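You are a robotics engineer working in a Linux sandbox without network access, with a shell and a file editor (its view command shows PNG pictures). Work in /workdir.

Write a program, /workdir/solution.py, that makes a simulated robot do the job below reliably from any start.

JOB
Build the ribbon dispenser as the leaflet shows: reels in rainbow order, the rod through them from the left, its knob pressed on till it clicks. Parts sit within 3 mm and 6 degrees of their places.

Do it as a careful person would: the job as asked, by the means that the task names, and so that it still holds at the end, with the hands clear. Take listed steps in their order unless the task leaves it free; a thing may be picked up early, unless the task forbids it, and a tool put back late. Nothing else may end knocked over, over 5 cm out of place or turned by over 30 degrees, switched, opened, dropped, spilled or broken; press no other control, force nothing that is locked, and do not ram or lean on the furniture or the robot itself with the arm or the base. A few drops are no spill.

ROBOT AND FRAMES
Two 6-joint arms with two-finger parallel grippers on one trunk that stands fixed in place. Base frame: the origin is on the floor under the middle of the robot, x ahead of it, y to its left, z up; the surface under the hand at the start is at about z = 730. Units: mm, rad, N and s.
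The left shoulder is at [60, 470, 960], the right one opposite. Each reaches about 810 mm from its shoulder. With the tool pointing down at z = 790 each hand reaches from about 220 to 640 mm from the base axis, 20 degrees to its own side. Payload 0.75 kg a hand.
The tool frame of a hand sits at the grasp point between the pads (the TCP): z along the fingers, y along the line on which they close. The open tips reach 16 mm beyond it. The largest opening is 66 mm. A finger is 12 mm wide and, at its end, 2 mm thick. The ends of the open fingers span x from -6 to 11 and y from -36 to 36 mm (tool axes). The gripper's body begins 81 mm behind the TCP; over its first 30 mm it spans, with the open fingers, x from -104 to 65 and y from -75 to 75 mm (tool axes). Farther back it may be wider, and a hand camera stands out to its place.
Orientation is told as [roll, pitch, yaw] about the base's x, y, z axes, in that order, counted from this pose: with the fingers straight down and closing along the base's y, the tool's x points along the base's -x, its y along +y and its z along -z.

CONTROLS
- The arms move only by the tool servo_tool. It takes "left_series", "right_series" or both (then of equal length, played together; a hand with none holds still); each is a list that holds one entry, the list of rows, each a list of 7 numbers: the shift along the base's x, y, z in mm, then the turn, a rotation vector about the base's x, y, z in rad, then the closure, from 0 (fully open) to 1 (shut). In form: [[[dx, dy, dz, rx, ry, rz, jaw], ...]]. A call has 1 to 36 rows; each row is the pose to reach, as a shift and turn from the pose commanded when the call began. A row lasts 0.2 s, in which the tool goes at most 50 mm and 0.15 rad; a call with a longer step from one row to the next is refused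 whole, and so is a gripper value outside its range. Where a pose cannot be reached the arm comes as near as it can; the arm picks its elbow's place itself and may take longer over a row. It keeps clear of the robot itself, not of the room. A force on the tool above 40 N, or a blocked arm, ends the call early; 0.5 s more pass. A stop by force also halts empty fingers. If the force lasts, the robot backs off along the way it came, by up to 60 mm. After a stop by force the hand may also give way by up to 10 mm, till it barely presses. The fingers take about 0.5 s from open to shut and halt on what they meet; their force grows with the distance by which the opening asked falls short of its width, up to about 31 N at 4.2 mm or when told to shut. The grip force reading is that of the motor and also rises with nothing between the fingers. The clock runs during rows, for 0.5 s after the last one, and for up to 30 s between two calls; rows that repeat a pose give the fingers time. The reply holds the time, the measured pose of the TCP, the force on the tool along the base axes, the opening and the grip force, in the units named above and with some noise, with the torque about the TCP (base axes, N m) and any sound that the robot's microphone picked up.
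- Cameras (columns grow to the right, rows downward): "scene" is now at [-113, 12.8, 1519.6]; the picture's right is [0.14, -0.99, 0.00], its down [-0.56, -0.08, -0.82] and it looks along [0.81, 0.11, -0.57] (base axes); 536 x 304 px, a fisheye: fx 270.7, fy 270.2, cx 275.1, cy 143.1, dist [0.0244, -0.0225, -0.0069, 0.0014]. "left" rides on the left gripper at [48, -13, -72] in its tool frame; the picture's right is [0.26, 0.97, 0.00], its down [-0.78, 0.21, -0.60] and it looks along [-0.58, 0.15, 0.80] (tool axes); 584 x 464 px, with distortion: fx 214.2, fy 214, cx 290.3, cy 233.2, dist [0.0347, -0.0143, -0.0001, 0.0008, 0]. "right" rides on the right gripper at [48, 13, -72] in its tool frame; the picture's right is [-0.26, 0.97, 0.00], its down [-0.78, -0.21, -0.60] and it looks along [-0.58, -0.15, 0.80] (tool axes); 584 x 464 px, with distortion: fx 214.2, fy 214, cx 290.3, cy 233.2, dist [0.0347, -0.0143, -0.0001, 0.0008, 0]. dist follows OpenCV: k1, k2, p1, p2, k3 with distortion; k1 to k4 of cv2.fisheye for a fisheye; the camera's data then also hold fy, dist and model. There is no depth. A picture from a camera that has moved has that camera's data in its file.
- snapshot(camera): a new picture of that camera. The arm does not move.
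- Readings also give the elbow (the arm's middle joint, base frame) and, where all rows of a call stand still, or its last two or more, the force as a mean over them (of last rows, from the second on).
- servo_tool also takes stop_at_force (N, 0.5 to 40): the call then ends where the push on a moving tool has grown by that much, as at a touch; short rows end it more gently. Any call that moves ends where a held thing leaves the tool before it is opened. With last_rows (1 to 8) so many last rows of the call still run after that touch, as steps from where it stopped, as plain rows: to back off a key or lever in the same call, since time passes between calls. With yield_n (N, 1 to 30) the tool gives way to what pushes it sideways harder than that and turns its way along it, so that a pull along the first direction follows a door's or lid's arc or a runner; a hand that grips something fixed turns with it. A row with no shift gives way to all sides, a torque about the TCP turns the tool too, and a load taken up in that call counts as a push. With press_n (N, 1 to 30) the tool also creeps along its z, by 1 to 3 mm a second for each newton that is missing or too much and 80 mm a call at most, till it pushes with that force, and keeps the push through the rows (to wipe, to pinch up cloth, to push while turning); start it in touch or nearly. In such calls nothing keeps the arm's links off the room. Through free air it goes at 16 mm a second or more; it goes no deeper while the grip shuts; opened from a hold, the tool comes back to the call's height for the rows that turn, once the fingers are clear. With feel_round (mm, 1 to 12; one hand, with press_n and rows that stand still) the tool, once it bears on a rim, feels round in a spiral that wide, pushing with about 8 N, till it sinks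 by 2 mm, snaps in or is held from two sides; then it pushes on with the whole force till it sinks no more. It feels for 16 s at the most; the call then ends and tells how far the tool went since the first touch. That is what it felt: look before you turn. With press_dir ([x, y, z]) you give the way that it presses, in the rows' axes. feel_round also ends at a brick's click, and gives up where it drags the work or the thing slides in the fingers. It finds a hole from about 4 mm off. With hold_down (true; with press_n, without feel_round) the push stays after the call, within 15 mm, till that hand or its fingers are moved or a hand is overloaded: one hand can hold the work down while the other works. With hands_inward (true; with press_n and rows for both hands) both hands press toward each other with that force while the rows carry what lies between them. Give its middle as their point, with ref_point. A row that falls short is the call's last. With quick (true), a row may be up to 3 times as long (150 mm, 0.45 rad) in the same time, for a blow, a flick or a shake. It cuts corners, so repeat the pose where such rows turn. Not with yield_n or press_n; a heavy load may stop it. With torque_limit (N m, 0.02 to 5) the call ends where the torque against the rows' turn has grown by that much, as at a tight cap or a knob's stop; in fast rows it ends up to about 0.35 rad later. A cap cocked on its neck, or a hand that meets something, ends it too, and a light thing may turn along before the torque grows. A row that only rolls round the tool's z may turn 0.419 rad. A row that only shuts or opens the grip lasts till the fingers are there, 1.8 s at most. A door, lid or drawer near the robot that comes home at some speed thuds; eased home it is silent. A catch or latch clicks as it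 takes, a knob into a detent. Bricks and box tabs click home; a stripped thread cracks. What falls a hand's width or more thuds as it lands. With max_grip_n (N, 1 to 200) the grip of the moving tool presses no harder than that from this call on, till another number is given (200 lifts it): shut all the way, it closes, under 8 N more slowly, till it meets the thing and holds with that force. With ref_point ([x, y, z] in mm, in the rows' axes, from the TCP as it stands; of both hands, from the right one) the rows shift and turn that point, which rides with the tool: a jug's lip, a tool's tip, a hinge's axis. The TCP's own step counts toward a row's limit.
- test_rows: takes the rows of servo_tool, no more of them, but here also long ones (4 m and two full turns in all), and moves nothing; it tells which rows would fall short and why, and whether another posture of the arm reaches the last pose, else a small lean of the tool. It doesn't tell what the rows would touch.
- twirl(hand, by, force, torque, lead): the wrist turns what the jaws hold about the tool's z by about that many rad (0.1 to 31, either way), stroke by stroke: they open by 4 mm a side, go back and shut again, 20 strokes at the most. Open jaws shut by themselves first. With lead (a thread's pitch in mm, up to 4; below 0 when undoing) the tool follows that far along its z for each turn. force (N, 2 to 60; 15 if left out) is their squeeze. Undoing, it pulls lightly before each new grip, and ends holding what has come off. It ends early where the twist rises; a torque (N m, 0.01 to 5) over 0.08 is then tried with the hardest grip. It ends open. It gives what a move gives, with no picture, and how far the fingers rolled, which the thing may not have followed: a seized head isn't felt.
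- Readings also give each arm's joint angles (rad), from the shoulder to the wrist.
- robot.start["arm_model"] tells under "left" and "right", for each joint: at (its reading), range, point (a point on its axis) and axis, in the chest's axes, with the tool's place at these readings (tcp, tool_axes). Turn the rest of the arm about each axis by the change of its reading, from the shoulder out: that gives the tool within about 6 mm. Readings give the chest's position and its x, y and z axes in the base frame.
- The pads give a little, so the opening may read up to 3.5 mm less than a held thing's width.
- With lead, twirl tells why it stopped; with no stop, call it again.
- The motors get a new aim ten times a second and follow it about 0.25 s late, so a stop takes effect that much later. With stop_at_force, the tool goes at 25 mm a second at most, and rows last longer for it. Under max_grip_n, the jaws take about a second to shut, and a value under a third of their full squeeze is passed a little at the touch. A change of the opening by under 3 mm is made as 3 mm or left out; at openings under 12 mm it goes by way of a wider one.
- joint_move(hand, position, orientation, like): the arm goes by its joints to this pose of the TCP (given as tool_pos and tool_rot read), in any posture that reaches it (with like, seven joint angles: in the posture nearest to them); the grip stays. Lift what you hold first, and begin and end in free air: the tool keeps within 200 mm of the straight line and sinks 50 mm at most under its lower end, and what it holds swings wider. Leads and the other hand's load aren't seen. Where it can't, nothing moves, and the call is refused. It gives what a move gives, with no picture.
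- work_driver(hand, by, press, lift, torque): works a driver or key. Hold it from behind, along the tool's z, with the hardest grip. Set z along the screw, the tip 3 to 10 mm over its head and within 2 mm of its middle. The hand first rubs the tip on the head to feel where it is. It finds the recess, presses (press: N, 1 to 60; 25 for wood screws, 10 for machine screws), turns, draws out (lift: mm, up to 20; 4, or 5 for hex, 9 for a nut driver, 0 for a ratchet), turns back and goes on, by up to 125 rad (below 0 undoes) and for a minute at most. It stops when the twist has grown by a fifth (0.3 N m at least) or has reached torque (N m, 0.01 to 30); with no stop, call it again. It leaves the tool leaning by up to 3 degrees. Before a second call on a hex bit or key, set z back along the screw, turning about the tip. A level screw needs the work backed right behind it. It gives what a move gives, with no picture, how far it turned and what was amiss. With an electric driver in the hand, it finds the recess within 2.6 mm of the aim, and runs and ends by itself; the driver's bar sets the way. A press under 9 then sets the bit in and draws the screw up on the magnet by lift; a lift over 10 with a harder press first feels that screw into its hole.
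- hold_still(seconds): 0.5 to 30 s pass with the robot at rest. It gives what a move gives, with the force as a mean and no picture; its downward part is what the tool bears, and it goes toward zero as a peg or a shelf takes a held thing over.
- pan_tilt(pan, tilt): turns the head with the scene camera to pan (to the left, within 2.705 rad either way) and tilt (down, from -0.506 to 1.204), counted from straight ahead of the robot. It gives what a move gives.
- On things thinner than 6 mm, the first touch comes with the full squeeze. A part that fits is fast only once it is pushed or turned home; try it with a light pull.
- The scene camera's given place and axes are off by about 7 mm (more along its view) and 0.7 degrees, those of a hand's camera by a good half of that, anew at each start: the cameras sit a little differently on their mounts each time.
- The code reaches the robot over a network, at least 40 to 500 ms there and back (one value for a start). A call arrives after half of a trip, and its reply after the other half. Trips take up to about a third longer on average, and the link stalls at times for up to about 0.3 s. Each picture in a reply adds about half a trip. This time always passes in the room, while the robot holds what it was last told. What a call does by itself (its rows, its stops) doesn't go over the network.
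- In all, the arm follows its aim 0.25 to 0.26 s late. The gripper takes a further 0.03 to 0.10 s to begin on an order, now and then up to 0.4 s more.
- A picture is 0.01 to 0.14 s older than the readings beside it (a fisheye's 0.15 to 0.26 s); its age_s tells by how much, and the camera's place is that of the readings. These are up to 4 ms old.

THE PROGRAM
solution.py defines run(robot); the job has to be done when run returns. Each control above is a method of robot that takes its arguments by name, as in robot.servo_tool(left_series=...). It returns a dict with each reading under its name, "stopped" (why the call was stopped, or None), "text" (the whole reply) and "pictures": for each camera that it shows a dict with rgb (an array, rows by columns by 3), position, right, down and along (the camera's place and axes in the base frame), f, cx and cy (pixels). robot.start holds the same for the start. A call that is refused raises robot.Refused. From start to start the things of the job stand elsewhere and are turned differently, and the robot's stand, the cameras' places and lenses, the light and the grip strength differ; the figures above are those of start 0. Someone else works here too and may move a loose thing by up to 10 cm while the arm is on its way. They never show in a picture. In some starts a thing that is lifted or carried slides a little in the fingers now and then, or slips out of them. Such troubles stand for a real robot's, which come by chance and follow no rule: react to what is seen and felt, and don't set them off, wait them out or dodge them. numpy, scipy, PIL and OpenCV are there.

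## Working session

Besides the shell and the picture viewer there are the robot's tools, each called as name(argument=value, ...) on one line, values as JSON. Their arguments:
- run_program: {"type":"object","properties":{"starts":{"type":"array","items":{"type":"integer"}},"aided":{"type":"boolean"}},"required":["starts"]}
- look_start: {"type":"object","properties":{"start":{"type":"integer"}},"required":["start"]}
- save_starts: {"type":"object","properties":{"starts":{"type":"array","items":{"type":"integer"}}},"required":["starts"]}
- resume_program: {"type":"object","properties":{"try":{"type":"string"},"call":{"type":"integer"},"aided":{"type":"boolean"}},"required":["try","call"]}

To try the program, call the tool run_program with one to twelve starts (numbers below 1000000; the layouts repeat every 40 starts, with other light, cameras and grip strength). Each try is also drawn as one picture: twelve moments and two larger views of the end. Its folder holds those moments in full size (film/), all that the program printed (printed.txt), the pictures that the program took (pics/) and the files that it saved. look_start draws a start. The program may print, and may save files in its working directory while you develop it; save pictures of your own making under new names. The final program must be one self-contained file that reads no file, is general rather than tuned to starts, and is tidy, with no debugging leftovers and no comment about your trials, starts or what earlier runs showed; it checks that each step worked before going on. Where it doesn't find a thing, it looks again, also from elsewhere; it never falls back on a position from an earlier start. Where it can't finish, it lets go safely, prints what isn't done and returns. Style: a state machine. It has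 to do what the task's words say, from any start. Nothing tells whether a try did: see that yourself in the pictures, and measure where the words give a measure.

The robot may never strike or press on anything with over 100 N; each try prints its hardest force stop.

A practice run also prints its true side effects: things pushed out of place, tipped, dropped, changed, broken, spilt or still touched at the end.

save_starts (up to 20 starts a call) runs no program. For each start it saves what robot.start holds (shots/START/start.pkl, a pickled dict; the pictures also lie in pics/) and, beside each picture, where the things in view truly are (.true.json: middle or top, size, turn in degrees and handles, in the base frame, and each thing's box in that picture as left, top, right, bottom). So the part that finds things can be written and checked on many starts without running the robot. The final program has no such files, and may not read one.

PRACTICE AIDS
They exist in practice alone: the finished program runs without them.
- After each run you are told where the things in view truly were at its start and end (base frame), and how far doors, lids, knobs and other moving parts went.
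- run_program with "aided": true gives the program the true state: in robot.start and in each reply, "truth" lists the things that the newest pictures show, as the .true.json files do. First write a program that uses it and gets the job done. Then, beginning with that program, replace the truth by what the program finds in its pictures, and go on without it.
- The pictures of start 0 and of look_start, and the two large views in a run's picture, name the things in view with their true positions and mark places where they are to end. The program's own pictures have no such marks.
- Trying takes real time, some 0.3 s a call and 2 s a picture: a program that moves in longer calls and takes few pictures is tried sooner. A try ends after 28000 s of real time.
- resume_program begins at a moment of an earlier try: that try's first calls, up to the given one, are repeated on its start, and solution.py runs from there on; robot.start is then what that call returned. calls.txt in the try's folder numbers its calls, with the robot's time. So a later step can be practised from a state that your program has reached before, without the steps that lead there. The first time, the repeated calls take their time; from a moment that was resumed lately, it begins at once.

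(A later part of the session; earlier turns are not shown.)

```bash
cd /workdir; cat src/a_geometry.py src/b_model.py src/e_arm.py
```

```text
"""Builds the ribbon dispenser with two arms.

All planning is done in the board frame: its origin lies on the mat under the middle of the
dispenser's base, x points away from the robot, y to the left along the rod, z up (mm, rad).
Each hand's camera is located by fitting a model of the kit to its picture; that corrects the
arm's readings and shows how a part sits in the fingers. A state machine runs the leaflet's steps.
"""
import contextlib
import copy
import itertools

import cv2
import numpy as np
from scipy.linalg import block_diag
from scipy.ndimage import gaussian_filter1d
from scipy.optimize import linear_sum_assignment
from scipy.spatial import ConvexHull
from scipy.spatial.transform import Rotation

X, Y, Z = np.eye(3)


# ---------------------------------------------------------------- geometry

def unit(v):
    v = np.asarray(v, float)
    return v / (np.linalg.norm(v, axis=-1, keepdims=True) + 1e-12)


def turn(vector):
    """Rotation matrix of a rotation vector."""
    return cv2.Rodrigues(np.asarray(vector, float))[0]


def turn_vector(matrix):
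    return Rotation.from_matrix(matrix).as_rotvec()


def nearest_rotation(matrix):
    u, _, vt = np.linalg.svd(matrix)
    return u @ vt


def pose(position=(0, 0, 0), rotation=None):
    result = np.eye(4)
    result[:3, 3] = position
    if rotation is not None:
        result[:3, :3] = rotation
    return result


def inverse(frame):
    return pose(-frame[:3, :3].T @ frame[:3, 3], frame[:3, :3].T)


def carry(frame, points):
    return np.asarray(points, float) @ frame[:3, :3].T + frame[:3, 3]


def shifted(frame, shift):
    return pose(frame[:3, 3] + shift, frame[:3, :3])


def nudged(frame, change):
    """The frame moved by a shift and a turn about its own origin, both in the outer axes."""
    return pose(frame[:3, 3] + change[:3], turn(change[3:]) @ frame[:3, :3])


def difference(goal, frame):
    """The change that nudges a frame onto the goal."""
    return np.r_[goal[:3, 3] - frame[:3, 3], turn_vector(goal[:3, :3] @ frame[:3, :3].T)]


def between(first, last, share):
    return nudged(first, share * difference(last, first))


def turned_about(frame, point, vector):
    return pose(point, turn(vector)) @ pose(-np.asarray(point, float)) @ frame


def skew(v):
    return np.array([[0, -v[2], v[1]], [v[2], 0, -v[0]], [-v[1], v[0], 0]])


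def both(rotation):
    """The 6 x 6 matrix that turns a shift and a turn together."""
    return np.kron(np.eye(2), rotation)


def spread(shift, angle, rotation=np.eye(3)):
    """Covariance of a pose from deviations in mm and degrees along the given axes."""
    sigma = np.r_[np.broadcast_to(shift, 3), np.radians(np.broadcast_to(angle, 3))]
    return both(rotation) @ np.diag(sigma ** 2) @ both(rotation).T


def degrees_between(a, b):
    return np.degrees(np.arccos(np.clip(np.dot(unit(a), unit(b)), -1, 1)))


# ---------------------------------------------------------------- the kit, as convex pieces

COLOURS = {
    "mat": (112, 112, 116), "walnut": (135, 92, 72), "maple": (215, 178, 125), "brass": (185, 140, 55),
    "label": (235, 210, 160), "white": (225, 218, 210), "hollow": (45, 32, 26), "bore": (120, 114, 108),
    "red": (200, 45, 50), "orange": (230, 120, 40), "yellow": (225, 190, 55), "green": (65, 150, 70),
    "blue": (55, 105, 190), "purple": (130, 65, 165), "black": (25, 24, 24),
}
RAINBOW = ("red", "orange", "yellow", "green", "blue", "purple")
TABLE_HEIGHT = 730.0
MAT = (-190, 130, -340, 380)
GRID_PITCH = 20
BASE_TOP = 16.0
CHEEK_Y = 76.5
TAB_DEPTH = 12.0
CHEEK_TOP = 74.0
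PEG_TIP = 83.0
BORE_HEIGHT = 39.4
ROD_HEIGHT = BASE_TOP - TAB_DEPTH + BORE_HEIGHT
SHAFT_LENGTH, HEAD_LENGTH = 176.0, 18.0
KNOB_LENGTH, KNOB_DEPTH = 19.0, 9.8
ROD_END = (SHAFT_LENGTH - KNOB_DEPTH) / 2
REEL_REST = 43.5
POCKET_PITCH = 22.5


class Piece:
    """A convex solid of one colour: its bounding planes and sample points along its edges."""

    def __init__(self, points, colour, step=2.0, traced=True):
        self.colour = colour
        hull = ConvexHull(np.asarray(points, float))
        corners, faces = hull.points, hull.equations
        self.corners = corners[hull.vertices]
        self.planes = faces[np.unique(np.round(faces, 4) + 0.0, axis=0, return_index=True)[1]]
        self.middle = (corners.min(0) + corners.max(0)) / 2
        self.radius = np.linalg.norm(corners - self.middle, axis=1).max()
        samples = [np.empty((0, 12))]
        for i, k in np.ndindex(hull.neighbors.shape if traced else (0, 0)):
            j = hull.neighbors[i, k]
            if j < i or faces[i, :3] @ faces[j, :3] > 0.9999:
                continue
            a, b = corners[np.delete(hull.simplices[i], k)]
            length = np.linalg.norm(b - a)
            if length > 0.5:
                count = max(1, round(length / step))
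                spots = a + (np.arange(count)[:, None] + 0.5) / count * (b - a)
                rest = np.r_[(b - a) / length, faces[i, :3], faces[j, :3]]
                samples.append(np.c_[spots, np.tile(rest, (count, 1))])
        self.edges = np.vstack(samples)


def block(x, y, z, colour, **options):
    return Piece(list(itertools.product(x, y, z)), colour, **options)


def prism(outline, axis, ends, colour, **options):
    return Piece([np.insert(np.array(p, float), axis, e) for p in outline for e in ends], colour, **options)


def lathe(profile, axis, colour, centre=(0, 0), sides=24):
    """A solid of revolution from (place along the axis, radius) pairs."""
    angles = np.arange(sides) * 2 * np.pi / sides
    ring = np.c_[np.cos(angles), np.sin(angles)] * (1 + 3.3 / sides ** 2)
    return Piece([np.insert(centre + r * p, axis, e) for e, r in profile for p in ring], colour)


def arc(u, v, radius, quarter):
    angles = (quarter + np.linspace(0, 1, 5)) * np.pi / 2
    return list(np.c_[u + radius * np.cos(angles), v + radius * np.sin(angles)])


def rounded(half_u, half_v, radius):
    u, v = half_u - radius, half_v - radius
    return arc(u, v, radius, 0) + arc(-u, v, radius, 1) + arc(-u, -v, radius, 2) + arc(u, -v, radius, 3)


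def disc(half_length, radius, axis, colour, centre=(0, 0), sides=20):
    return lathe([(-half_length, radius), (half_length, radius)], axis, colour, centre, sides)


class Shape:
    """A rigid set of pieces."""

    def __init__(self, pieces):
        self.pieces = pieces
        self.edges = np.vstack([p.edges for p in pieces])
        self.middles = np.array([p.middle for p in pieces])
        self.radii = np.array([p.radius for p in pieces])
        self.corners = np.vstack([p.corners for p in pieces])
        self.lows = np.array([p.corners.min(0) for p in pieces])
        self.highs = np.array([p.corners.max(0) for p in pieces])
        self.colours = np.array([COLOURS[p.colour] for p in pieces], float)


REEL_STANDS = [(x, y) for x in (-25, 75) for y in (-180, -240, -300)]
CHEEK_STANDS = [(75, 230), (75, 310)]
ROD_STAND = (-96, 346, 17)
KNOB_STAND = (-130, -230.6, 11)
SIGNS = (-1, 1)


def board_shape():
    pieces = [block(MAT[:2], MAT[2:], (-6, 0), "mat", step=5)]
    for a, b in itertools.product(SIGNS, SIGNS):
        pieces.append(block((a * 24.5, a * 50.5), (b * 95.5, b * 103.5), (0, 7.8), "maple"))
        pieces.append(block((a * 42.5, a * 50.5), (b * 77.5, b * 95.5), (0, 7.8), "maple"))
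        for x, y in CHEEK_STANDS:
            pieces.append(block((x + a * 14, x + a * 24), (y + b * 5.6, y + b * 11.6), (0, 10), "maple"))
    for a in SIGNS:
        for y in (200, 300):
            x = ROD_STAND[0]
            pieces.append(block((x + a * 6, x + a * 12.3), (y - 5, y + 5), (0, 17), "maple"))
        x, y = KNOB_STAND[0], KNOB_STAND[1] - 9.5
        pieces.append(block((x + a * 8.5, x + a * 12.5), (y - 12, y + 12), (0, 2.8), "maple"))
        for x, y in REEL_STANDS:
            wedge = [(x + a * u, z) for u, z in ((9, 0), (25.5, 0), (25.5, 13), (21.5, 13))]
            pieces.append(prism(wedge, 1, (y - 13, y + 13), "maple"))
            pieces.append(block((x - 11, x + 11), (y + a * 10.2, y + a * 13), (0, 12), "maple"))
    return Shape(pieces)


def base_shape():
    pieces = [prism(rounded(42, 95, 7), 2, (0, BASE_TOP), "walnut"),
              block((-39, -30), (-30, 30), (BASE_TOP, 16.7), "label")]
    for a in SIGNS:
        pieces.append(block((-18.4, 18.4), (a * 71.1, a * 81.9), (15.9, BASE_TOP + 0.02), "hollow"))
        wedge = [(a * x, z) for x, z in ((12, 16), (25.4, 16), (25.4, 29), (21.3, 29), (12, 18))]
        pieces.append(prism(wedge, 1, (-69, 69), "walnut"))
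    for y in (np.arange(7) - 3) * POCKET_PITCH:
        fin = [(y - 1.5, 16), (y + 1.5, 16), (y - 1.5, 30), (y + 1.5, 30), (y - 0.3, 32), (y + 0.3, 32)]
        pieces.append(prism(fin, 0, (-17, 17), "walnut", traced=False))
    return Shape(pieces)


def cheek_shape():
    """Origin in the middle of the tab's end."""
    top = CHEEK_TOP - 6
    outline = [(-27, TAB_DEPTH), (27, TAB_DEPTH)] + arc(21, top, 6, 0) + arc(-21, top, 6, 1)
    return Shape([prism(outline, 1, (-5, 5), "maple"),
                  block((-18, 18), (-5, 5), (0, TAB_DEPTH), "maple"),
                  lathe([(CHEEK_TOP, 3), (PEG_TIP - 1.2, 3), (PEG_TIP, 2)], 2, "brass", sides=16),
                  disc(5.02, 5.6, 1, "hollow", (0, BORE_HEIGHT), 16)])


def reel_shape(colour):
    flanges = [lathe([(a * 7.5, 25), (a * 9, 25)], 1, "white", sides=48) for a in SIGNS]
    return Shape(flanges + [disc(7.5, 23.8, 1, colour, sides=36), disc(9.02, 22, 1, colour, sides=36),
                            disc(9.04, 13, 1, "white"), disc(9.06, 8.3, 1, "bore")])


def rod_shape():
    """Origin under the head; the shaft runs along -y."""
    shaft = [(0, 5), (1.5 - SHAFT_LENGTH, 5), (-SHAFT_LENGTH, 3.8)]
    return Shape([lathe(shaft, 1, "maple"), lathe([(0, 9), (2, 11), (14, 11), (HEAD_LENGTH, 7)], 1, "walnut")])


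def knob_shape():
    """Origin in the mouth of its hole, which faces +y."""
    return Shape([lathe([(0, 8), (-3, 11), (-15, 11), (-KNOB_LENGTH, 7)], 1, "white"),
                  lathe([(0.02, 5.2), (-1, 5.2)], 1, "bore", sides=16)])


def rail_shape():
    holes = [disc(5.02, 3.4, 2, "hollow", (0, a * CHEEK_Y), 16) for a in SIGNS]
    return Shape([prism(rounded(11, 88, 5), 2, (-5, 5), "walnut")] + holes)


def finger_shape(side):
    """One finger in the tool's axes, with its tip's inner face at y = 0."""
    sections = [(16.3, -2.2, 7.8, 0, 2.5), (-38, -21.5, 20, 5, 18), (-52, -25.5, 22, 6, 25), (-60, -22, 20, 6.5, 25)]
    blade = [(x, side * y, z) for z, *r in sections for x in r[:2] for y in r[2:]]
    return Shape([Piece(blade, "black", traced=False),
                  block((-20, 18), (side * 6.5, side * 25), (-82, -60), "black", traced=False)])


BOARD, BASE, CHEEK, ROD, KNOB, RAIL = (board_shape(), base_shape(), cheek_shape(), rod_shape(),
                                       knob_shape(), rail_shape())
FIXTURES = Shape(BOARD.pieces[1:])
REELS = {colour: reel_shape(colour) for colour in RAINBOW}
FINGERS = {side: finger_shape(side) for side in SIGNS}


# ---------------------------------------------------------------- the arms

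UPPER_ARM, ELBOW_OFFSET = np.hypot(300, 59.55), np.arctan2(59.55, 300)
FOREARM, HAND_LENGTH, WRIST_REACH = 300.0, 199.8, 597.0
JOINT_RANGE = np.array([[-3.0, -1.7, 0.3, -2.95, 0.15, -2.95], [3.0, 1.2, 3.0, 2.95, 2.1, 2.95]])
FINGERS_DOWN = np.diag([-1.0, 1.0, -1.0])
FULL_OPENING = 66.0
JOINT_STIFFNESS = np.array([80.0, 220, 220, 120, 150, 100])
TRUNK_EDGE = np.array([118.0, -135.0])
HAND_BALLS = np.array([[-16.0, 0, -19, 49], [-10, 0, -76, 70], [-10, 0, -126, 70]])


class Interrupted(Exception):
    """A step went another way than planned."""


class Halted(Interrupted):
    """The controller ended a move early."""


def about_y(angle):
    c, s = np.cos(angle), np.sin(angle)
    return np.array([[c, 0, s], [0, 1, 0], [-s, 0, c]])


def about_z(angle):
    c, s = np.cos(angle), np.sin(angle)
    return np.array([[c, -s, 0], [s, c, 0], [0, 0, 1]])


def eased(count):
    """Shares of a way that starts and ends slowly."""
    return (1 - np.cos(np.pi * np.arange(1, count + 1) / count)) / 2


def kalman(state, covariance, rows, gaps, noise):
    gain = covariance @ rows.T @ np.linalg.inv(rows @ covariance @ rows.T + noise)
    return state + gain @ gaps, covariance - gain @ rows @ covariance


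class Linkage:
    """The nominal kinematics of one arm, from its shoulder, with the elbow up."""

    def __init__(self, sense):
        self.sense = sense

    def forward(self, q):
        """The tool's pose, and the torque of gravity on each joint in N m."""
        swivel = about_z(self.sense * q[0])
        elbow = swivel @ about_y(q[1] + ELBOW_OFFSET) @ Z * UPPER_ARM
        forearm = swivel @ about_y(q[1] + q[2])
        wrist = elbow + forearm[:, 2] * FOREARM
        rolled = forearm @ about_z(self.sense * q[3])
        axes = rolled @ about_y(q[4]) @ about_z(self.sense * q[5])
        hand, lever = 85 * axes[:, 2], skew(-Z).T * 9.81e-3
        loads = (0, swivel[:, 1] @ lever @ (1.1 * elbow + 1.9 * wrist + hand),
                 swivel[:, 1] @ lever @ (1.9 * (wrist - elbow) + hand),
                 self.sense * forearm[:, 2] @ lever @ hand, rolled[:, 1] @ lever @ hand, 0)
        return pose(wrist + axes[:, 2] * HAND_LENGTH, axes), np.array(loads)

    def backward(self, tool, reach=WRIST_REACH):
        """Joint angles for a tool pose, and by how much it lies beyond the reach."""
        wrist = tool[:3, 3] - tool[:3, 2] * HAND_LENGTH
        length = np.linalg.norm(wrist)
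        span = np.clip(length, 120, reach)
        inner = np.arccos((UPPER_ARM ** 2 + span ** 2 - FOREARM ** 2) / (2 * UPPER_ARM * span))
        bend = np.arccos((span ** 2 - UPPER_ARM ** 2 - FOREARM ** 2) / (2 * UPPER_ARM * FOREARM))
        heading, lean = np.arctan2(wrist[1], wrist[0]), np.arccos(wrist[2] / length) - inner
        m = (about_z(heading) @ about_y(lean + bend)).T @ tool[:3, :3]
        q = np.array([self.sense * heading, lean - ELBOW_OFFSET, bend + ELBOW_OFFSET,
                      self.sense * np.arctan2(m[1, 2], m[0, 2]), np.arccos(np.clip(m[2, 2], -1, 1)),
                      self.sense * np.arctan2(m[2, 1], -m[2, 0])])
        return q, abs(length - span)


class Friction:
    """Learns how far each joint rests from its command, by its load and the way it last moved."""

    def __init__(self):
        self.weights = 1e-3 * np.array([[0, 0, 2.5, 0], [0, -1.5, 3, 1.1], [0, -1.3, 2, 0.8]] + [[0, 0, 3.5, 0]] * 3)
        sigmas = [[1.5, 0, 1.5, 0], [4, 1.0, 3, 0.4], [4, 1.2, 2, 0.4]] + [[2, 6, 1.5, 1]] * 3
        self.doubts = [np.diag(1e-6 * np.square(sigma)) for sigma in sigmas]
        self.scatter = 1e-6 * np.square([2.0, 3.0, 4.5, 2.0, 4.0, 2.0])

    @staticmethod
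    def features(loads, ways):
        return np.c_[np.ones(6), loads, ways, ways * np.abs(loads)]

    def lead(self, loads, ways):
        return (self.weights * self.features(loads, ways)).sum(1)

    def learn(self, loads, ways, leads):
        for j in np.flatnonzero(ways):
            row = self.features(loads, ways)[j]
            gap = np.clip(leads[j] - row @ self.weights[j], -0.015, 0.015)
            drifted = self.doubts[j] + np.diag([2e-7, 0, 5e-8, 0])
            self.weights[j], self.doubts[j] = kalman(self.weights[j], drifted, row[None], np.array([gap]), self.scatter[j])


class Arm:
    """One arm with its hand and camera.

    Its errors (shoulder pose, joint offsets, sag, camera mount) are estimated from located pictures,
    so that tool poses can be read and asked for in the board frame."""

    def __init__(self, robot, name):
        self.robot, self.name = robot, name
        self.side = 1 if name == "left" else -1
        self.linkage, self.friction = Linkage(-self.side), Friction()
        start = robot.start
        chest = pose(start["chest position"], nearest_rotation(np.transpose(start["chest axes"])))
        self.shoulder = chest @ pose(start["arm_model"][name]["point"][1])
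        self.mount = inverse(self.read_pose(start)) @ View(start["pictures"][name]).given
        self.opening = FULL_OPENING
        self.held, self.force, self.heard, self.trunk_margin = None, np.zeros(3), "", 0
        self.read(start)
        self.command, self.in_step = self.angles, False
        self.place_board(pose())

    def place_board(self, board):
        """Starts the estimate afresh from a rough pose of the board in the robot's frame."""
        self.root = inverse(board) @ self.shoulder
        self.errors = np.zeros(24)
        self.doubt = np.diag(np.square(np.r_[20, 20, 12, 0.006, 0.006, 0.03, [0.012] * 3, [0.05] * 3,
                                             0, 0.001, 0.0015, 0.008, 0.008, 0, [2.6] * 3, [0.005] * 3]))

    def read_pose(self, reply):
        axes = Rotation.from_euler("xyz", reply[self.name + "_tool_rot"]).as_matrix() @ FINGERS_DOWN
        return pose(reply[self.name + "_tool_pos"], axes)

    def read(self, reply):
        self.angles = np.delete(reply[self.name + "_joint angles"], 2)
        self.width = reply[self.name + "_gripper_width"]
        self.heard += str(reply.get("heard", ""))

    def tool(self, q=None, errors=None):
        """The true tool pose at the given joint readings."""
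        q, errors = self.angles if q is None else q, self.errors if errors is None else errors
        true = q + errors[6:12] + errors[12:18] * self.linkage.forward(q)[1]
        return nudged(self.root, errors[:6]) @ self.linkage.forward(true)[0]

    def lens(self, errors=None):
        """The camera's pose on the tool."""
        return nudged(self.mount, (self.errors if errors is None else errors)[18:])

    def joints(self, tool, nearly=False):
        """Joint readings for a true tool pose: None where it is out of reach, unless nearly will do."""
        true, beyond = self.linkage.backward(inverse(nudged(self.root, self.errors[:6])) @ tool)
        if beyond > 0 and not nearly:
            return None
        q = true - self.errors[6:12] - self.errors[12:18] * self.linkage.forward(true)[1]
        within = np.clip(q, *JOINT_RANGE)
        return within if nearly or (within == q).all() else None

    def trunk_room(self, q):
        """How far the hand stays off the upper front edge of the beam that carries the shoulders."""
        beyond = carry(self.linkage.forward(q)[0], HAND_BALLS[:, :3])[:, ::2] - TRUNK_EDGE
        return (np.linalg.norm(np.maximum(beyond, 0), axis=1) - HAND_BALLS[:, 3]).min() - self.trunk_margin

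    def shun_trunk(self):
        """Backs off the robot's body, and keeps farther from it from now on."""
        self.trunk_margin += 8
        row = [12, 0, 4, 0, 0, 0, float(1 - self.opening / FULL_OPENING)]
        self.read(self.robot.servo_tool(**{self.name + "_series": [[row, row]]}))

    def expected_camera(self, q, errors):
        """The camera's pose, how it changes with the errors, and the noise that the readings give it."""
        camera = self.tool(q, errors) @ self.lens(errors)
        rows = np.array([difference(self.tool(q, errors + step) @ self.lens(errors + step), camera) / 1e-4
                         for step in 1e-4 * np.eye(len(errors))]).T
        return camera, rows, rows[:, 6:12] @ rows[:, 6:12].T * 0.0007 ** 2 + spread(0.15, 0.04)

    def snapshot(self):
        """A new picture, with the camera pose expected for it and the covariance of that."""
        reply = self.robot.snapshot(camera=self.name)
        self.heard += str(reply.get("heard", ""))
        view = View(reply["pictures"][self.name])
        read = inverse(self.shoulder) @ view.given @ inverse(self.mount)
        view.angles = self.linkage.backward(read, UPPER_ARM + FOREARM - 0.1)[0]
        if np.abs(view.angles - self.angles).max() > 0.03:
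            view.angles = self.angles
        self.doubt[6:12, 6:12] += np.eye(6) * 0.0003 ** 2
        camera, rows, noise = self.expected_camera(view.angles, self.errors)
        return view, camera, rows @ self.doubt @ rows.T + noise

    def calibrate(self, view):
        """Improves the estimate of the arm's errors with a located view."""
        errors = self.errors
        for _ in range(3):
            camera, rows, noise = self.expected_camera(view.angles, errors)
            gaps = difference(view.pose, camera) + rows @ (errors - self.errors)
            errors, doubt = kalman(self.errors, self.doubt, rows, gaps, noise + 6 * view.covariance)
        self.errors, self.doubt = errors, doubt

    def line(self, goals, pace, start=None):
        """Joint path along straight lines through tool poses, at the given mm a row."""
        path, frame = [], self.tool() if start is None else start
        for goal in goals:
            change = difference(goal, frame)
            length = max(np.linalg.norm(change[:3]), 300 * np.linalg.norm(change[3:]))
            shares = eased(int(np.ceil(1.4 * length / pace + 1e-6)))
            path += [self.joints(nudged(frame, share * change), nearly=True) for share in shares]
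            frame = goal
        return path

    def swing(self, first, last):
        """Joint path straight through joint space."""
        length = np.abs((last - first) * [14, 14, 10, 7, 7, 7]).sum()
        return [first + share * (last - first) for share in eased(int(length) + 2)]

    def commands(self, path):
        """Joint commands that make the readings follow a path in spite of friction and gravity."""
        anchor, ways, result = self.angles, np.zeros(6), []
        for q in path:
            moves = np.abs(q - anchor) > 0.0015
            ways = np.where(moves, np.sign(q - anchor), ways)
            anchor = np.where(moves | (ways * (q - anchor) > 0), q, anchor)
            result.append(anchor + self.friction.lead(self.linkage.forward(anchor)[1], ways))
        self.ways, self.force = ways, np.zeros(3)
        return result

    def commanded_pose(self, command):
        return self.shoulder @ self.linkage.forward(command)[0]

    def rows(self, commands):
        origin = self.commanded_pose(self.command)
        closure = 1 - self.opening / FULL_OPENING
        return [[*difference(self.commanded_pose(q), origin).tolist(), float(closure)] for q in commands]

    def lose_step(self):
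        """The controller changed the command itself; it is guessed until the next absolute move."""
        self.command = self.angles + self.friction.lead(self.linkage.forward(self.angles)[1], np.zeros(6))
        self.in_step, self.force = False, np.zeros(3)

    def get_in_step(self):
        """In free air: an absolute move on the spot, after which the command is known again."""
        if not self.in_step:
            self.lose_step()
            goal = self.commanded_pose(self.command)
            angles = Rotation.from_matrix(goal[:3, :3] @ FINGERS_DOWN).as_euler("xyz")
            with contextlib.suppress(self.robot.Refused):
                self.read(self.robot.joint_move(hand=self.name, position=goal[:3, 3].tolist(), orientation=angles.tolist(),
                                                like=np.insert(self.angles, 2, 0).tolist()))
                self.in_step = True

    def follow(self, path, free=True):
        """Moves along a joint path. In free air the outcome also teaches the friction model."""
        before = path[max(len(path) - 5, 0)] if len(path) > 5 else self.angles
        drive({self: self.commands(path)})
        if free and self.in_step:
            moved = self.ways * (self.angles - before) > 0.003
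            self.friction.learn(self.linkage.forward(self.angles)[1], self.ways * moved, self.command - self.angles)

    def move(self, *goals, pace=12.0, free=True):
        self.follow(self.line(goals, pace), free)

    def torques(self, point, force):
        """The joint torques in N m that make the hand push with a force at a point."""
        local = carry(inverse(self.tool()), point)
        speeds = [(carry(self.tool(self.angles + step), local) - point) / 1e-4 for step in 1e-4 * np.eye(6)]
        return 1e-3 * np.array(speeds) @ force

    def pressing(self, point, stages):
        """Joint commands for work in touch at a point. Each stage is a tool pose, a force and a number of rows."""
        frame, last, force, result = self.tool(), self.angles, self.force, []
        for goal, push, count in stages:
            torques = np.linspace(self.torques(point, force), self.torques(point, push), count + 1)[1:]
            for share, torque in zip(np.arange(1, count + 1) / count, torques):
                q = self.joints(between(frame, goal, share), nearly=True)
                ways = np.clip((q - last) / 0.0006 + np.clip(torque / 0.3, -1, 1), -1, 1)
                result.append(q + self.friction.lead(self.linkage.forward(q)[1], ways) + torque / JOINT_STIFFNESS)
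                last = q
            frame, force = goal, push
        self.force = force
        return result

    def press(self, point, *stages):
        drive({self: self.pressing(point, stages)})

    def grips(self):
        """Whether the opening is still that of the part in the fingers."""
        return -5 < self.width - self.held.grasp.width < 3.5

    def load(self):
        """The held part's pose by the readings."""
        return self.tool() @ self.held.grip

    def holding(self, frame):
        """The tool pose that puts the held part at a pose."""
        return frame @ inverse(self.held.grip)

    def set_opening(self, opening):
        self.opening = opening
        drive({self: [self.command]})


class Aim:
    """Leads a held part along a way into a narrow place, trimming out the sideways error that persists."""

    def __init__(self, arm, way, *tips):
        self.arm, self.way, self.tips = arm, way, tips
        self.trim = np.zeros(6)

    def go(self, *frames):
        """Moves the part through poses; gives how far it falls short of the last, and how far a tip is beside it."""
        arm, across = self.arm, np.eye(3) - np.outer(self.way, self.way)
        arm.move(*(arm.holding(nudged(frame, self.trim)) for frame in frames), pace=5, free=False)
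        error = difference(frames[-1], arm.load())
        short = error[:3] @ self.way
        if short < 3:
            limit = np.repeat([2.5, 0.02], 3)
            self.trim = np.clip(self.trim + 0.6 * both(across) @ error, -limit, limit)
        return short, np.linalg.norm((carry(frames[-1], self.tips) - carry(arm.load(), self.tips)) @ across, axis=1).max()


def drive(commands):
    """Plays each arm's joint commands together, in rows and calls of the size that the controller takes."""
    arms = list(commands)
    steps = [np.array([arm.command for arm in arms])]
    for goal in map(np.array, zip(*commands.values())):
        last = steps[-1]
        changes = [difference(arm.commanded_pose(b), arm.commanded_pose(a)) for arm, a, b in zip(arms, last, goal)]
        size = max(max(np.linalg.norm(c[:3]) / 42, np.linalg.norm(c[3:]) / 0.125) for c in changes)
        steps += list(np.linspace(last, goal, int(size) + 2)[1:])
    steps.append(steps[-1])
    for first in range(1, len(steps), 36):
        part = np.array(steps[first:first + 36])
        series = {arm.name + "_series": [arm.rows(part[:, i])] for i, arm in enumerate(arms)}
        reply = arms[0].robot.servo_tool(**series)
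        halted = reply["stopped"] or "out of reach" in reply["text"]
        for i, arm in enumerate(arms):
            arm.read(reply)
            arm.command = part[-1, i]
            if "robot's body" in reply["text"] and len(arms) == 1:
                arm.shun_trunk()
            if halted:
                arm.lose_step()
        if halted:
            raise Halted(reply["stopped"] or "a pose was out of reach")
        for arm in arms:
            if arm.held is not None and not arm.grips():
                raise Interrupted(f"the {arm.held.name} has slipped out")
```

```bash
cd /workdir; cat src/f_parts.py src/g_bench.py
```

```text
# ---------------------------------------------------------------- parts and how to hold them

TIP, PAD_MIDDLE = 16.0, 2.6
HALF_TURNS = [pose(rotation=turn(np.pi * axis)) for axis in (X, Y, Z)]
SPINS = [pose(rotation=turn(angle * Y)) for angle in np.radians(np.arange(0, 360, 7.5))]
ON_FACE, ON_SIDE = turn(np.pi / 2 * X), turn(np.pi / 2 * Y)


class Grasp:
    """A tool pose on a part: the fingertips reach a given depth beyond a point, leaning about the closing line."""

    def __init__(self, point, closing, lean, depth, width, cost):
        along = turn(np.radians(lean) * closing) @ -Z
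        self.pose = pose(point, np.c_[np.cross(closing, along), closing, along]) @ pose((-PAD_MIDDLE, 0, depth - TIP))
        self.width, self.cost = width, cost
        self.opening = min(width + 16, 62 if width < 52 else FULL_OPENING) if width else 0


class Kind:
    """What is known of a kind of part: its grasps, the turns that leave it alike, the ways it can lie
    (first the one in which it is set down), and the share of its edges that must match for it to count as seen."""

    def __init__(self, grasps, symmetries, rests, least_share=FAIR_SHARE):
        self.grasps, self.symmetries, self.rests, self.least_share = grasps, symmetries, rests, least_share
        self.round = len(symmetries) >= len(SPINS)


LEANS, ALL_LEANS = range(-60, 61, 10), range(-90, 91, 10)
FACE_GRASPS = [Grasp((-15, 0, 39), Y, lean, 6, 10, 0) for lean in LEANS]  # beside the bore, in which a pad can catch
CHEEK_KIND = Kind(
    FACE_GRASPS + [Grasp((0, 0, 48), X, lean, depth, 54, 3 - depth / 10) for lean in ALL_LEANS for depth in (1, 3, 10)],
    [pose(), HALF_TURNS[2]],
    [pose(), pose((0, 0, 5), ON_FACE), pose((0, 0, 27), ON_SIDE)])
REEL_KIND = Kind(
    [Grasp((0, 0, 0), X, lean, depth, 50, 1 - depth / 10) for lean in ALL_LEANS for depth in (4, 7, 10)],
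    SPINS + [spin @ HALF_TURNS[2] for spin in SPINS],
    [pose((0, 0, 9), ON_FACE), pose((0, 0, 25))], 0.35)
ROD_KIND = Kind(
    [Grasp((0, 9, 0), sign * X, sign * lean, depth, 22, 1 - depth / 8)
     for sign in SIGNS for lean in range(-60, 1, 10) for depth in (3, 5, 8)],
    SPINS, [pose((0, 0, 10.9), turn(0.035 * X))], POOR_SHARE)
KNOB_KIND = Kind(
    [Grasp((0, -9, 0), sign * X, sign * lean, depth, 22, 1 - depth / 8)
     for sign in SIGNS for lean in range(-60, 91, 10) for depth in (3, 5, 8)],
    SPINS, [pose((0, 0, 11)), pose((0, 0, 0), ON_FACE.T), pose((0, 0, 19), ON_FACE)], 0.35)
END_GRASPS = [grasp for grasp in KNOB_KIND.grasps if min(grasp.pose[1, 0], grasp.pose[1, 2]) > 0.45]
RAIL_KIND = Kind(
    [Grasp((0, offset, 0), X, lean, depth, 22, abs(offset - 36) / 30 + (lean / 50) ** 2 - depth / 5)
     for offset in (-36, -12, 12, 33, 48) for lean in range(-50, 51, 10) for depth in (-1, 1, 3.4)],
    [pose()] + HALF_TURNS, [pose((0, 0, 5)), pose((0, 0, 11), ON_SIDE)])
BACKING_POSES = [Grasp(HEAD_LENGTH * Y + 5.2 * turn(np.radians(lean) * X) @ Y, -X, -lean, 0, 0, 0) for lean in (-40, -50)]


class Part:
    """A loose part: where it is believed to be, in the board frame, or in the tool's while it is held."""

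    def __init__(self, name, kind, shape, colour, frame, stands=()):
        self.name, self.kind, self.shape, self.colour = name, kind, shape, colour
        self.pose, self.stands = frame, stands
        self.grasp = self.grip = self.grip_doubt = None
        self.skin = np.vstack([shape.corners[::3], shape.edges[::6, :3]])

    def middle(self):
        return carry(self.pose, (self.shape.lows.min(0) + self.shape.highs.max(0)) / 2)

    def doubt(self, frame, shift, angle):
        """Covariance of its pose from deviations along the outer axes; a round part's spin is left alone."""
        covariance = spread(shift, angle)
        if self.kind.round:
            keep = np.eye(6)
            keep[3:, 3:] -= 0.999 * np.outer(frame[:3, 1], frame[:3, 1])
            covariance = keep @ covariance @ keep.T
        return covariance


def misfit(part, frame, place):
    """How far a part's pose is from a place, in mm and degrees, whichever way round it is."""
    if part.kind.round:
        angle = degrees_between(frame[:3, 1], place[:3, 1])
        angle = min(angle, 180 - angle) if part.kind is REEL_KIND else angle
    else:
        angle = min(np.degrees(np.linalg.norm(difference(frame @ other, place)[3:])) for other in part.kind.symmetries)
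    return np.linalg.norm(frame[:3, 3] - place[:3, 3]), angle


def tube(sections, spacing):
    """Points on the skin of a tube through rectangular (z, x0, x1, y0, y1) sections."""
    points = []
    for first, last in zip(sections, sections[1:]):
        for z, x0, x1, y0, y1 in np.linspace(first, last, int(abs(first[0] - last[0]) / spacing) + 2):
            xs, ys = (np.linspace(a, b, int((b - a) / spacing) + 2) for a, b in ((x0, x1), (y0, y1)))
            points += [(x, y, z) for x in xs for y in (y0, y1)] + [(x, y, z) for x in (x0, x1) for y in ys[1:-1]]
    return np.array(points)


FINGER_SKIN = np.vstack([tube([(TIP, -3, 8.4, 0, 2.5), (4, -6.5, 11.3, 0, 6), (-20, -15, 17.3, 2, 13)], 4),
                         tube([(-26, -18, 19, 3, 15), (-52, -26, 23, 6, 26), (-80, -24, 22, 6, 26)], 10)])
BODY_SKIN = np.vstack([tube([(-81, -12, 12, -12, 12), (-81, -40, 25, -28, 28), (-81, -60, 38, -44, 44),
                             (-81, -82, 52, -60, 60), (-81, -104, 65, -75, 75), (-115, -104, 65, -75, 75)], 17),
                       tube([(-135, -70, 60, -55, 55), (-250, -50, 50, -50, 50)], 25),
                       tube([(-66, 38, 62, -24, 24), (-80, 38, 66, -24, 24)], 12)])
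SURROUNDINGS = Shape([block((-900, 900), (-1200, 1200), (-50, -6), "mat", traced=False),
                      block((-300, 300), (-900, MAT[2] - 50), (-6, 40), "mat", traced=False),
                      block((-300, 300), (MAT[3] + 80, 900), (-6, 40), "mat", traced=False),
                      block((MAT[1] + 75, 500), (-900, 900), (-6, 270), "mat", traced=False)])


def finger_skin(opening):
    half = FINGER_SKIN + Y * opening / 2
    return np.vstack([half, half * [1, -1, 1]])


def finger_bodies(tool, opening):
    return [(FINGERS[side], tool @ pose(side * Y * opening / 2)) for side in SIGNS]


def clearance(points, bodies, limit):
    """How far the nearest of the points stays outside the bodies, up to a limit."""
    for shape, frame in bodies:
        local = carry(inverse(frame), points)
        near = ((shape.lows < local.max(0) + limit) & (shape.highs > local.min(0) - limit)).all(1)
        for i in np.flatnonzero(near):
            close = local[((local > shape.lows[i] - limit) & (local < shape.highs[i] + limit)).all(1)]
            if len(close):
                planes = shape.pieces[i].planes
                limit = min(limit, (close @ planes[:, :3].T + planes[:, 3]).max(1).min())
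                if limit < 0:
                    return limit
    return limit


def posture_cost(arm, tool):
    """Low for a posture that is upright and far from the arm's limits and the trunk."""
    q = arm.joints(tool) if tool[2, 2] < -0.3 else None
    room = -1 if q is None else arm.trunk_room(q)
    if room < 0:
        return np.inf
    return (1.5 * (1 + tool[2, 2]) + 2.5 * max(0, 1.4 - q[2]) ** 2 + 40 * max(0, q[1] - 1.05) ** 2
            + 8 * max(0, 0.55 - q[4]) ** 2 + 0.04 * (q[3] ** 2 + q[5] ** 2) + 3 * max(0, 1 - room / 35) ** 2)


def crowding_cost(tool, grasp, obstacles):
    """Low where the hand has room at a grasp, open and shut, and on its way out."""
    back = tool @ pose(-18 * Z)
    fingers = np.vstack([carry(tool, finger_skin(grasp.width)), carry(tool, finger_skin(grasp.opening)),
                         carry(back, finger_skin(grasp.opening))])
    finger_room = clearance(fingers, obstacles, 3.0)
    body_room = clearance(carry(tool, BODY_SKIN), obstacles, 18.0) if finger_room > 0.5 else 0
    return np.inf if body_room < 5 else 1.5 * (1 - finger_room / 3) ** 2 + 2 * (1 - body_room / 18) ** 2


class Station:
    """A place where a part is taken or left, with what stands round it.

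    The part may have to come in along a long straight lead, and may be let go a little high."""

    def __init__(self, part, frame, obstacles, preference=None, heights=(0,), lead=(0,)):
        self.frames = [frame @ symmetry for symmetry in part.kind.symmetries]
        self.obstacles, self.preference, self.heights, self.lead = obstacles, preference, heights, lead

    def options(self, arm, grip):
        """The reachable poses of the part for a tool pose on it, cheapest first."""
        found = []
        for frame in self.frames:
            cost = max(posture_cost(arm, shifted(frame @ grip, shift)) for shift in self.lead)
            if cost < np.inf:
                cost += self.preference(frame @ grip) if self.preference else 0
                found += [(cost + 0.15 * height, shifted(frame, height * Z)) for height in self.heights]
        return sorted(found, key=lambda option: option[0])

    def best(self, options, grip, grasp, bound=np.inf):
        result = (np.inf, None)
        for cost, frame in options:
            if cost >= min(result[0], bound):
                break
            cost += crowding_cost(frame @ grip, grasp, self.obstacles)
            result = min(result, (cost, frame), key=lambda option: option[0])
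        return result


class Plan:
    def __init__(self, cost=np.inf, arm=None, grasp=None, start=None, end=None):
        self.cost, self.arm, self.grasp, self.start, self.end = cost, arm, grasp, start, end
        self.grip = grasp and inverse(grasp.pose)

    def upset_by(self, grip):
        """Whether the part sits so differently in the fingers that the hand may have no room at the end."""
        change = difference(inverse(grip), inverse(self.grip))
        return np.linalg.norm(change[:3]) > 3.5 or np.linalg.norm(change[3:]) > 0.1


def plan_carry(source, target, arms, grasps, bound=np.inf):
    """The best arm and grasp to take a part from one station to another."""
    candidates = []
    for arm, grasp in itertools.product(arms, grasps):
        takes = source.options(arm, grasp.pose)
        leaves = target.options(arm, grasp.pose) if takes else []
        if leaves:
            candidates.append((grasp.cost + takes[0][0] + leaves[0][0], arm, grasp, takes, leaves))
    plan = Plan(bound)
    for least, arm, grasp, takes, leaves in sorted(candidates, key=lambda candidate: candidate[0]):
        if least >= plan.cost:
            break
        take, start = source.best(takes, grasp.pose, grasp, plan.cost - grasp.cost - leaves[0][0])
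        if start is None:
            continue
        leave, end = target.best(leaves, grasp.pose, grasp, plan.cost - grasp.cost - take)
        if grasp.cost + take + leave < plan.cost:
            plan = Plan(grasp.cost + take + leave, arm, grasp, start, end)
    return plan


# ---------------------------------------------------------------- the workbench as it is believed to be

class Bench:
    """The kit and the arms: keeps the belief of where things are, and moves the hands among them."""

    def __init__(self, robot):
        self.robot = robot
        self.left, self.right = self.arms = [Arm(robot, "left"), Arm(robot, "right")]
        self.base, self.base_doubt = pose(), spread((0.5, 0.5, 0.1), (0.05, 0.05, 0.3))
        self.cheeks = [Part("cheek", CHEEK_KIND, CHEEK, "maple", pose((x, y, 0))) for x, y in CHEEK_STANDS]
        stands = [pose((x, y, 27.3)) for x, y in REEL_STANDS]
        self.reels = [Part("reel", REEL_KIND, REELS[colour], colour, stand, stands) for colour, stand in zip(RAINBOW, stands)]
        self.rod = Part("rod", ROD_KIND, ROD, "maple", pose(ROD_STAND), [pose(ROD_STAND)])
        self.knob = Part("knob", KNOB_KIND, KNOB, "white", pose(KNOB_STAND), [pose(KNOB_STAND)])
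        self.rail = Part("tie rail", RAIL_KIND, RAIL, "walnut", None)
        self.parts = self.cheeks + self.reels + [self.rod, self.knob, self.rail]
        self.working = set(self.arms)

    def resting(self, *without):
        """Everything that is not in a hand, the board and the base first."""
        loose = [(p.shape, p.pose) for p in self.parts if p.pose is not None and p.grip is None and p not in without]
        return [(BOARD, pose()), (BASE, self.base)] + loose

    def on_axis(self, part, frame):
        """Whether a pose has the rod at or in the left bore, or the knob at or on the rod's tip."""
        end = carry(self.base, (0, ROD_END if part is self.rod else -ROD_END, ROD_HEIGHT))
        x, y, z = carry(inverse(frame), end)
        return part in (self.rod, self.knob) and np.hypot(x, z) < 8 and -SHAFT_LENGTH - 12 < y < 20

    def obstacles(self, *without):
        return self.resting(*without) + [(SURROUNDINGS, pose())]

    # ------------------------------------------------------------ looking

    def in_view(self, view, *without):
        """What a hand's camera has before it."""
        holders = [arm for arm in self.arms if arm.held not in (None, *without)]
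        loads = [(arm.held.shape, view.tool @ arm.held.grip if arm is view.arm else arm.load()) for arm in holders]
        return self.resting(*without) + view.fingers + loads

    def look(self, arm, free=True):
        """A picture from a hand, located by what it shows or else by the readings.

        One that is located calibrates the arm, if it is taken out of touch with things or shows that the board slid."""
        view, camera, doubt = arm.snapshot()
        doubt = doubt if free else doubt + spread(0.7, 0.3)
        others = [body for other in self.working - {arm} for body in finger_bodies(other.tool(), other.width)]

        def hold_at(frame):
            view.arm, view.pose, view.tool = arm, frame, frame @ inverse(arm.lens())
            view.fingers = finger_bodies(view.tool, arm.width) + others

        hold_at(camera)
        view.located = locate(view, self.in_view(view), camera, doubt)
        if view.located:
            change = difference(view.pose, camera)
            slid = change @ np.linalg.solve(doubt + 6 * view.covariance + spread(0.7, 0.3), change) > 20
            for each in self.arms if slid else []:
                each.doubt[:6, :6] += BOARD_SLIDE
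            if free or slid:
                arm.calibrate(view)
        hold_at(view.pose if view.located else camera)
        balance(view, self.in_view(view))
        return view

    def sight(self, view, part, carrier=np.eye(4)):
        return view, self.in_view(view, part), carrier

    def refine_base(self, views):
        sights = [(view, [body for body in self.in_view(view) if body[0] is not BASE], pose()) for view in views]
        doubt = self.base_doubt + spread((0.15, 0.15, 0.02), (0.01, 0.01, 0.08))
        frame, doubt, _, share = fit_body(BASE, sights, self.base, doubt, (3, 2))
        if share > FAIR_SHARE:
            self.base, self.base_doubt = frame, 4 * doubt

    def coloured(self, part, frame, views):
        """The largest share of a part's visible faces that have its colours, were it at the given pose."""
        faces = [face_colours(view, part.shape, frame, self.sight(view, part)[1]) for view in views]
        return max(resembles(view, seen, colours).sum() / (len(seen) + 5) for view, (seen, colours) in zip(views, faces))

    def refit(self, part, views, shift=(2, 2, 0.5), angle=(1.5, 1.5, 3)):
        """Fits a resting part near its believed pose; tells whether it is there."""
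        doubt = part.doubt(part.pose, shift, angle)
        sights = [self.sight(view, part) for view in views]
        frame, _, _, share = fit_body(part.shape, sights, part.pose, doubt, (9, 5, 3, 2))
        there = share > part.kind.least_share and self.coloured(part, frame, views) > GOOD_COLOUR / 2
        if there:
            part.pose = frame
        return there

    def spot(self, part, views, likely=(), least=FAIR_SHARE):
        """Searches for a part near likely poses and all over the views; tells whether it was found."""
        sights, guesses, best = [self.sight(view, part) for view in views], [], 0
        lying = [found for view, bodies, _ in sights
                 for found in sightings(view, bodies, part.shape, part.colour, part.kind.rests)]
        for _, frame in sorted(lying, key=lambda found: -found[0]):
            if len(guesses) < 36 and all(np.greater(misfit(part, frame, other), (8, 14)).any() for other in guesses):
                guesses.append(frame)
        doubts = [((5, 5, 1), (2, 2, 8))] * len(guesses) + [(4, 5)] * len(likely)
        for frame, doubt in zip([*guesses, *likely], doubts):
            frame, _, score, share = fit_body(part.shape, sights, frame, part.doubt(frame, *doubt), (12, 8, 5, 3, 2))
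            if score * share > best and share > least and self.coloured(part, frame, views) > GOOD_COLOUR:
                part.pose, best = frame, score * share
        return best > 0

    def unmoved(self, part, view):
        """Fits a resting part near its believed pose, unless it is better matched elsewhere; tells whether it is there."""
        believed, middle = part.pose, part.middle()
        if self.spot(part, [view], [believed]) and np.linalg.norm(part.middle() - middle) > 8:
            return False
        part.pose = believed
        return self.refit(part, [view])

    def search(self, part, near, likely=()):
        """Looks for a part from one place after another, and measures it from close by; tells whether it was found."""
        spots = sorted(((x, y, 0) for x in (-110, 60) for y in range(-330, 400, 140)),
                       key=lambda spot: np.linalg.norm(near - spot))
        wishes = [(near * [1, 1, 0], 215, heading, 0.45) for heading in (0, 1.2, -1.2)]
        wishes += [(spot, 215, heading, 0.5) for heading in (0, 1.4, -1.4) for spot in spots]
        part.pose = None
        for view in self.views(wishes):
            if self.spot(part, [view], likely, POOR_SHARE):
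                close = self.views([(part.middle(), 160, heading, 0.6) for heading in (0, 1.3, -1.3)])
                if self.spot(part, [view, *close], [part.pose, *likely]):
                    return True
                part.pose = None
        return False

    def sort_reels(self, views):
        """Names the reels by the colours seen on them and puts them in rainbow order."""
        hues = []
        for reel in self.reels:
            seen = np.vstack([tint(face_colours(view, reel.shape, reel.pose, self.sight(view, reel)[1])[0]) - view.neutral
                              for view in views])
            hues.append(unit(seen[np.linalg.norm(seen, axis=1) > 0.25].sum(0)))
        wanted = unit(tint(np.array([COLOURS[colour] for colour in RAINBOW], float)))
        self.reels = [self.reels[i] for i in linear_sum_assignment(-wanted @ np.transpose(hues))[1]]
        for reel, colour in zip(self.reels, RAINBOW):
            reel.name, reel.colour, reel.shape = colour + " reel", colour, REELS[colour]

    def note_grip(self, part, grasp, view):
        """Measures how a part sits in the fingers that have just shut on it, and so have centred it."""
        aside = carry(inverse(view.tool) @ part.pose, grasp.pose[:3, 3])[1]
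        frame = shifted(part.pose, -aside * view.tool[:3, 1])
        doubt = part.doubt(frame, (1.5, 1.5, 0.5), (2, 2, 2))
        fit = fit_body(part.shape, [self.sight(view, part)], frame, doubt, (10, 6, 3, 2))
        if fit[3] > part.kind.least_share:
            frame, doubt = fit[:2]
        axes = both(view.tool[:3, :3])
        part.grasp, part.grip, view.arm.held = grasp, inverse(view.tool) @ frame, part
        part.grip_doubt = 2 * axes.T @ doubt @ axes + part.doubt(part.grip, 0.3, 0.4)

    def watch_grip(self, view):
        """Updates how the held part sits in the fingers, where it may have slid or swung; tells whether it is seen."""
        part = view.arm.held
        sights = [self.sight(view, part, view.tool)]
        steady = part.grip_doubt + part.doubt(part.grip, 0.15, 0.2)
        slid = part.grip_doubt + part.doubt(part.grip, (4, 0.5, 4), (1.5, 7, 1.5))
        grip, doubt, score, share = fit_body(part.shape, sights, part.grip, steady, (3, 2))
        score, down = 1.12 * score, unit(view.tool[2, :3] * [-1, 0, -1])
        slides = [*np.outer((0, 7, 14, 21, -9), down), *np.outer((9, -9), np.cross(down, Y))]
        for swings in ((0,), (10, -10, 22, -22), (40, -40, 65, -65)):
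            for swing, slide in itertools.product(np.radians(swings), slides):
                start = shifted(turned_about(part.grip, (PAD_MIDDLE, 0, TIP - 8), swing * Y), slide)
                fit = fit_body(part.shape, sights, start, slid, (18, 12, 7, 4, 2))
                if fit[2] > score and fit[3] > share:
                    grip, doubt, score, share = fit
            if share > SURE_SHARE:
                break
        if share > part.kind.least_share:
            part.grip, part.grip_doubt = grip, 2 * doubt
        return share > part.kind.least_share

    def seen_load(self, arm, free=True):
        """The held part's pose by a new picture."""
        view = self.look(arm, free)
        self.watch_grip(view)
        return view.tool @ arm.held.grip

    # ------------------------------------------------------------ moving

    def room(self, arm, q):
        """The free space round a hand and its load at a posture, up to 20 mm."""
        points = [finger_skin(max(arm.width, arm.opening) if arm.held is None else arm.width)[::2], BODY_SKIN]
        if arm.held is not None:
            points.append(carry(arm.held.grip, arm.held.skin))
        return clearance(carry(arm.tool(q), np.vstack(points)), self.obstacles(), min(20.0, arm.trunk_room(q)))

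    def travel(self, arm, goal):
        """Takes a hand from free air to a pose in free air, over whatever lies between."""
        for other in self.working - {arm}:
            if other.held is None:
                self.park(other)
        self.working.add(arm)
        arm.get_in_step()
        here, end = arm.tool(), arm.joints(goal, nearly=True)
        for height in (0, 90, 120, 150, 180, 220):
            tops = [shifted(frame, max(height - frame[2, 3], 0) * Z) for frame in (here, goal)]
            rise = arm.line(tops[:1], 30) if height > here[2, 3] else []
            fall = arm.line([goal], 30, tops[1]) if height > goal[2, 3] else []
            swing = arm.swing(rise[-1] if rise else arm.angles, arm.joints(tops[1], nearly=True))
            needed = min(18, self.room(arm, arm.angles) + 0.1 * height, self.room(arm, end) + 0.1 * height) - 0.5
            if all(self.room(arm, q) > needed for q in swing):
                break
        arm.follow(rise + swing + fall)

    def park(self, arm):
        """Puts an empty hand away at its own side."""
        self.working.discard(arm)
        arm.get_in_step()
        here = arm.tool()
        rise = arm.line([shifted(here, max(170 - here[2, 3], 1) * Z)], 30)
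        home = arm.linkage.backward(pose((270, -arm.side * 60, 30), FINGERS_DOWN))[0]
        arm.follow(rise + arm.swing(rise[-1], home))

    def unload(self):
        """Takes the push off what the hands touch, both together."""
        drive({arm: arm.pressing(arm.tool()[:3, 3], [(arm.tool(), np.zeros(3), 4)]) for arm in self.working})

    def viewpoint(self, arm, target, distance, heading, tilt):
        """The tool pose whose camera looks at a point, tilted from the vertical toward a heading."""
        axes = turn(heading * Z) @ turn((0.63 - tilt) * Y) @ FINGERS_DOWN
        sight = axes @ arm.mount[:3, 2]
        return pose(np.asarray(target) - distance * sight - axes @ arm.mount[:3, 3], axes)

    def views(self, wishes):
        """Pictures of points, each from as near the wished distance and direction as an empty hand can get."""
        for target, distance, heading, tilt in wishes:
            options = []
            for arm, farther, more in itertools.product(self.arms, (0, 35, 70), (0, 0.2, 0.45)):
                arm.opening = FULL_OPENING
                tool = self.viewpoint(arm, target, distance + farther, heading, tilt + more)
                cost = posture_cost(arm, tool) + 0.006 * farther + 0.8 * more + 0.5 * (arm not in self.working)
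                options.append((cost, arm, tool))
            for cost, arm, tool in sorted(options, key=lambda option: option[0]):
                if cost < np.inf and self.room(arm, arm.joints(tool)) > 15:
                    self.travel(arm, tool)
                    yield self.look(arm)
                    break

    def roomy(self, part, frames):
        """Those of the poses in which a part is clear of everything else, the roomier ones first."""
        others = [(FIXTURES, pose())] + self.resting(part)[1:]
        rooms = np.array([clearance(carry(frame, part.skin), others, 20) for frame in frames])
        return [frames[i] for i in np.argsort(-rooms, kind="stable") if rooms[i] > 8]

    def free_places(self, part):
        """Poses in which a part can be set down the usual way: its free stands, and spots all over the mat."""
        spots = itertools.product(sorted(range(-195, 200, 15), key=abs), (-105, -90, -120, -150, -135, -165, -75, 100))
        places, others = [], self.resting(part)[1:]
        for frame in self.roomy(part, [pose((x, y, 0)) @ part.kind.rests[0] for y, x in spots]):
            if all(np.linalg.norm(frame - place) > 40 for place in places):
                places.append(frame)
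        return [stand for stand in part.stands if clearance(carry(stand, part.skin), others, 5) == 5] + places

    def turned_places(self, part, frame):
        """Poses in which a part can be laid on the mat with the same side up as in a given pose."""
        places = []
        for y, yaw in itertools.product((0, 70, -70, 140, -140), np.radians([0, 45, -45, 90, -90, 135, -135, 180])):
            laid = pose(rotation=turn(yaw * Z) @ frame[:3, :3])
            corners = carry(laid, part.shape.corners)
            places.append(shifted(laid, np.r_[(-120, y) - corners[:, :2].mean(0), -corners[:, 2].min()]))
        return self.roomy(part, places)

    def reach(self, arm, goal, tolerance=1.0, pace=10.0, tries=3):
        """Moves in a straight line to a tool pose in free air, and corrects what is left."""
        for _ in range(tries):
            arm.move(goal, pace=pace)
            if np.linalg.norm(difference(goal, arm.tool())[:3]) < tolerance:
                break
```

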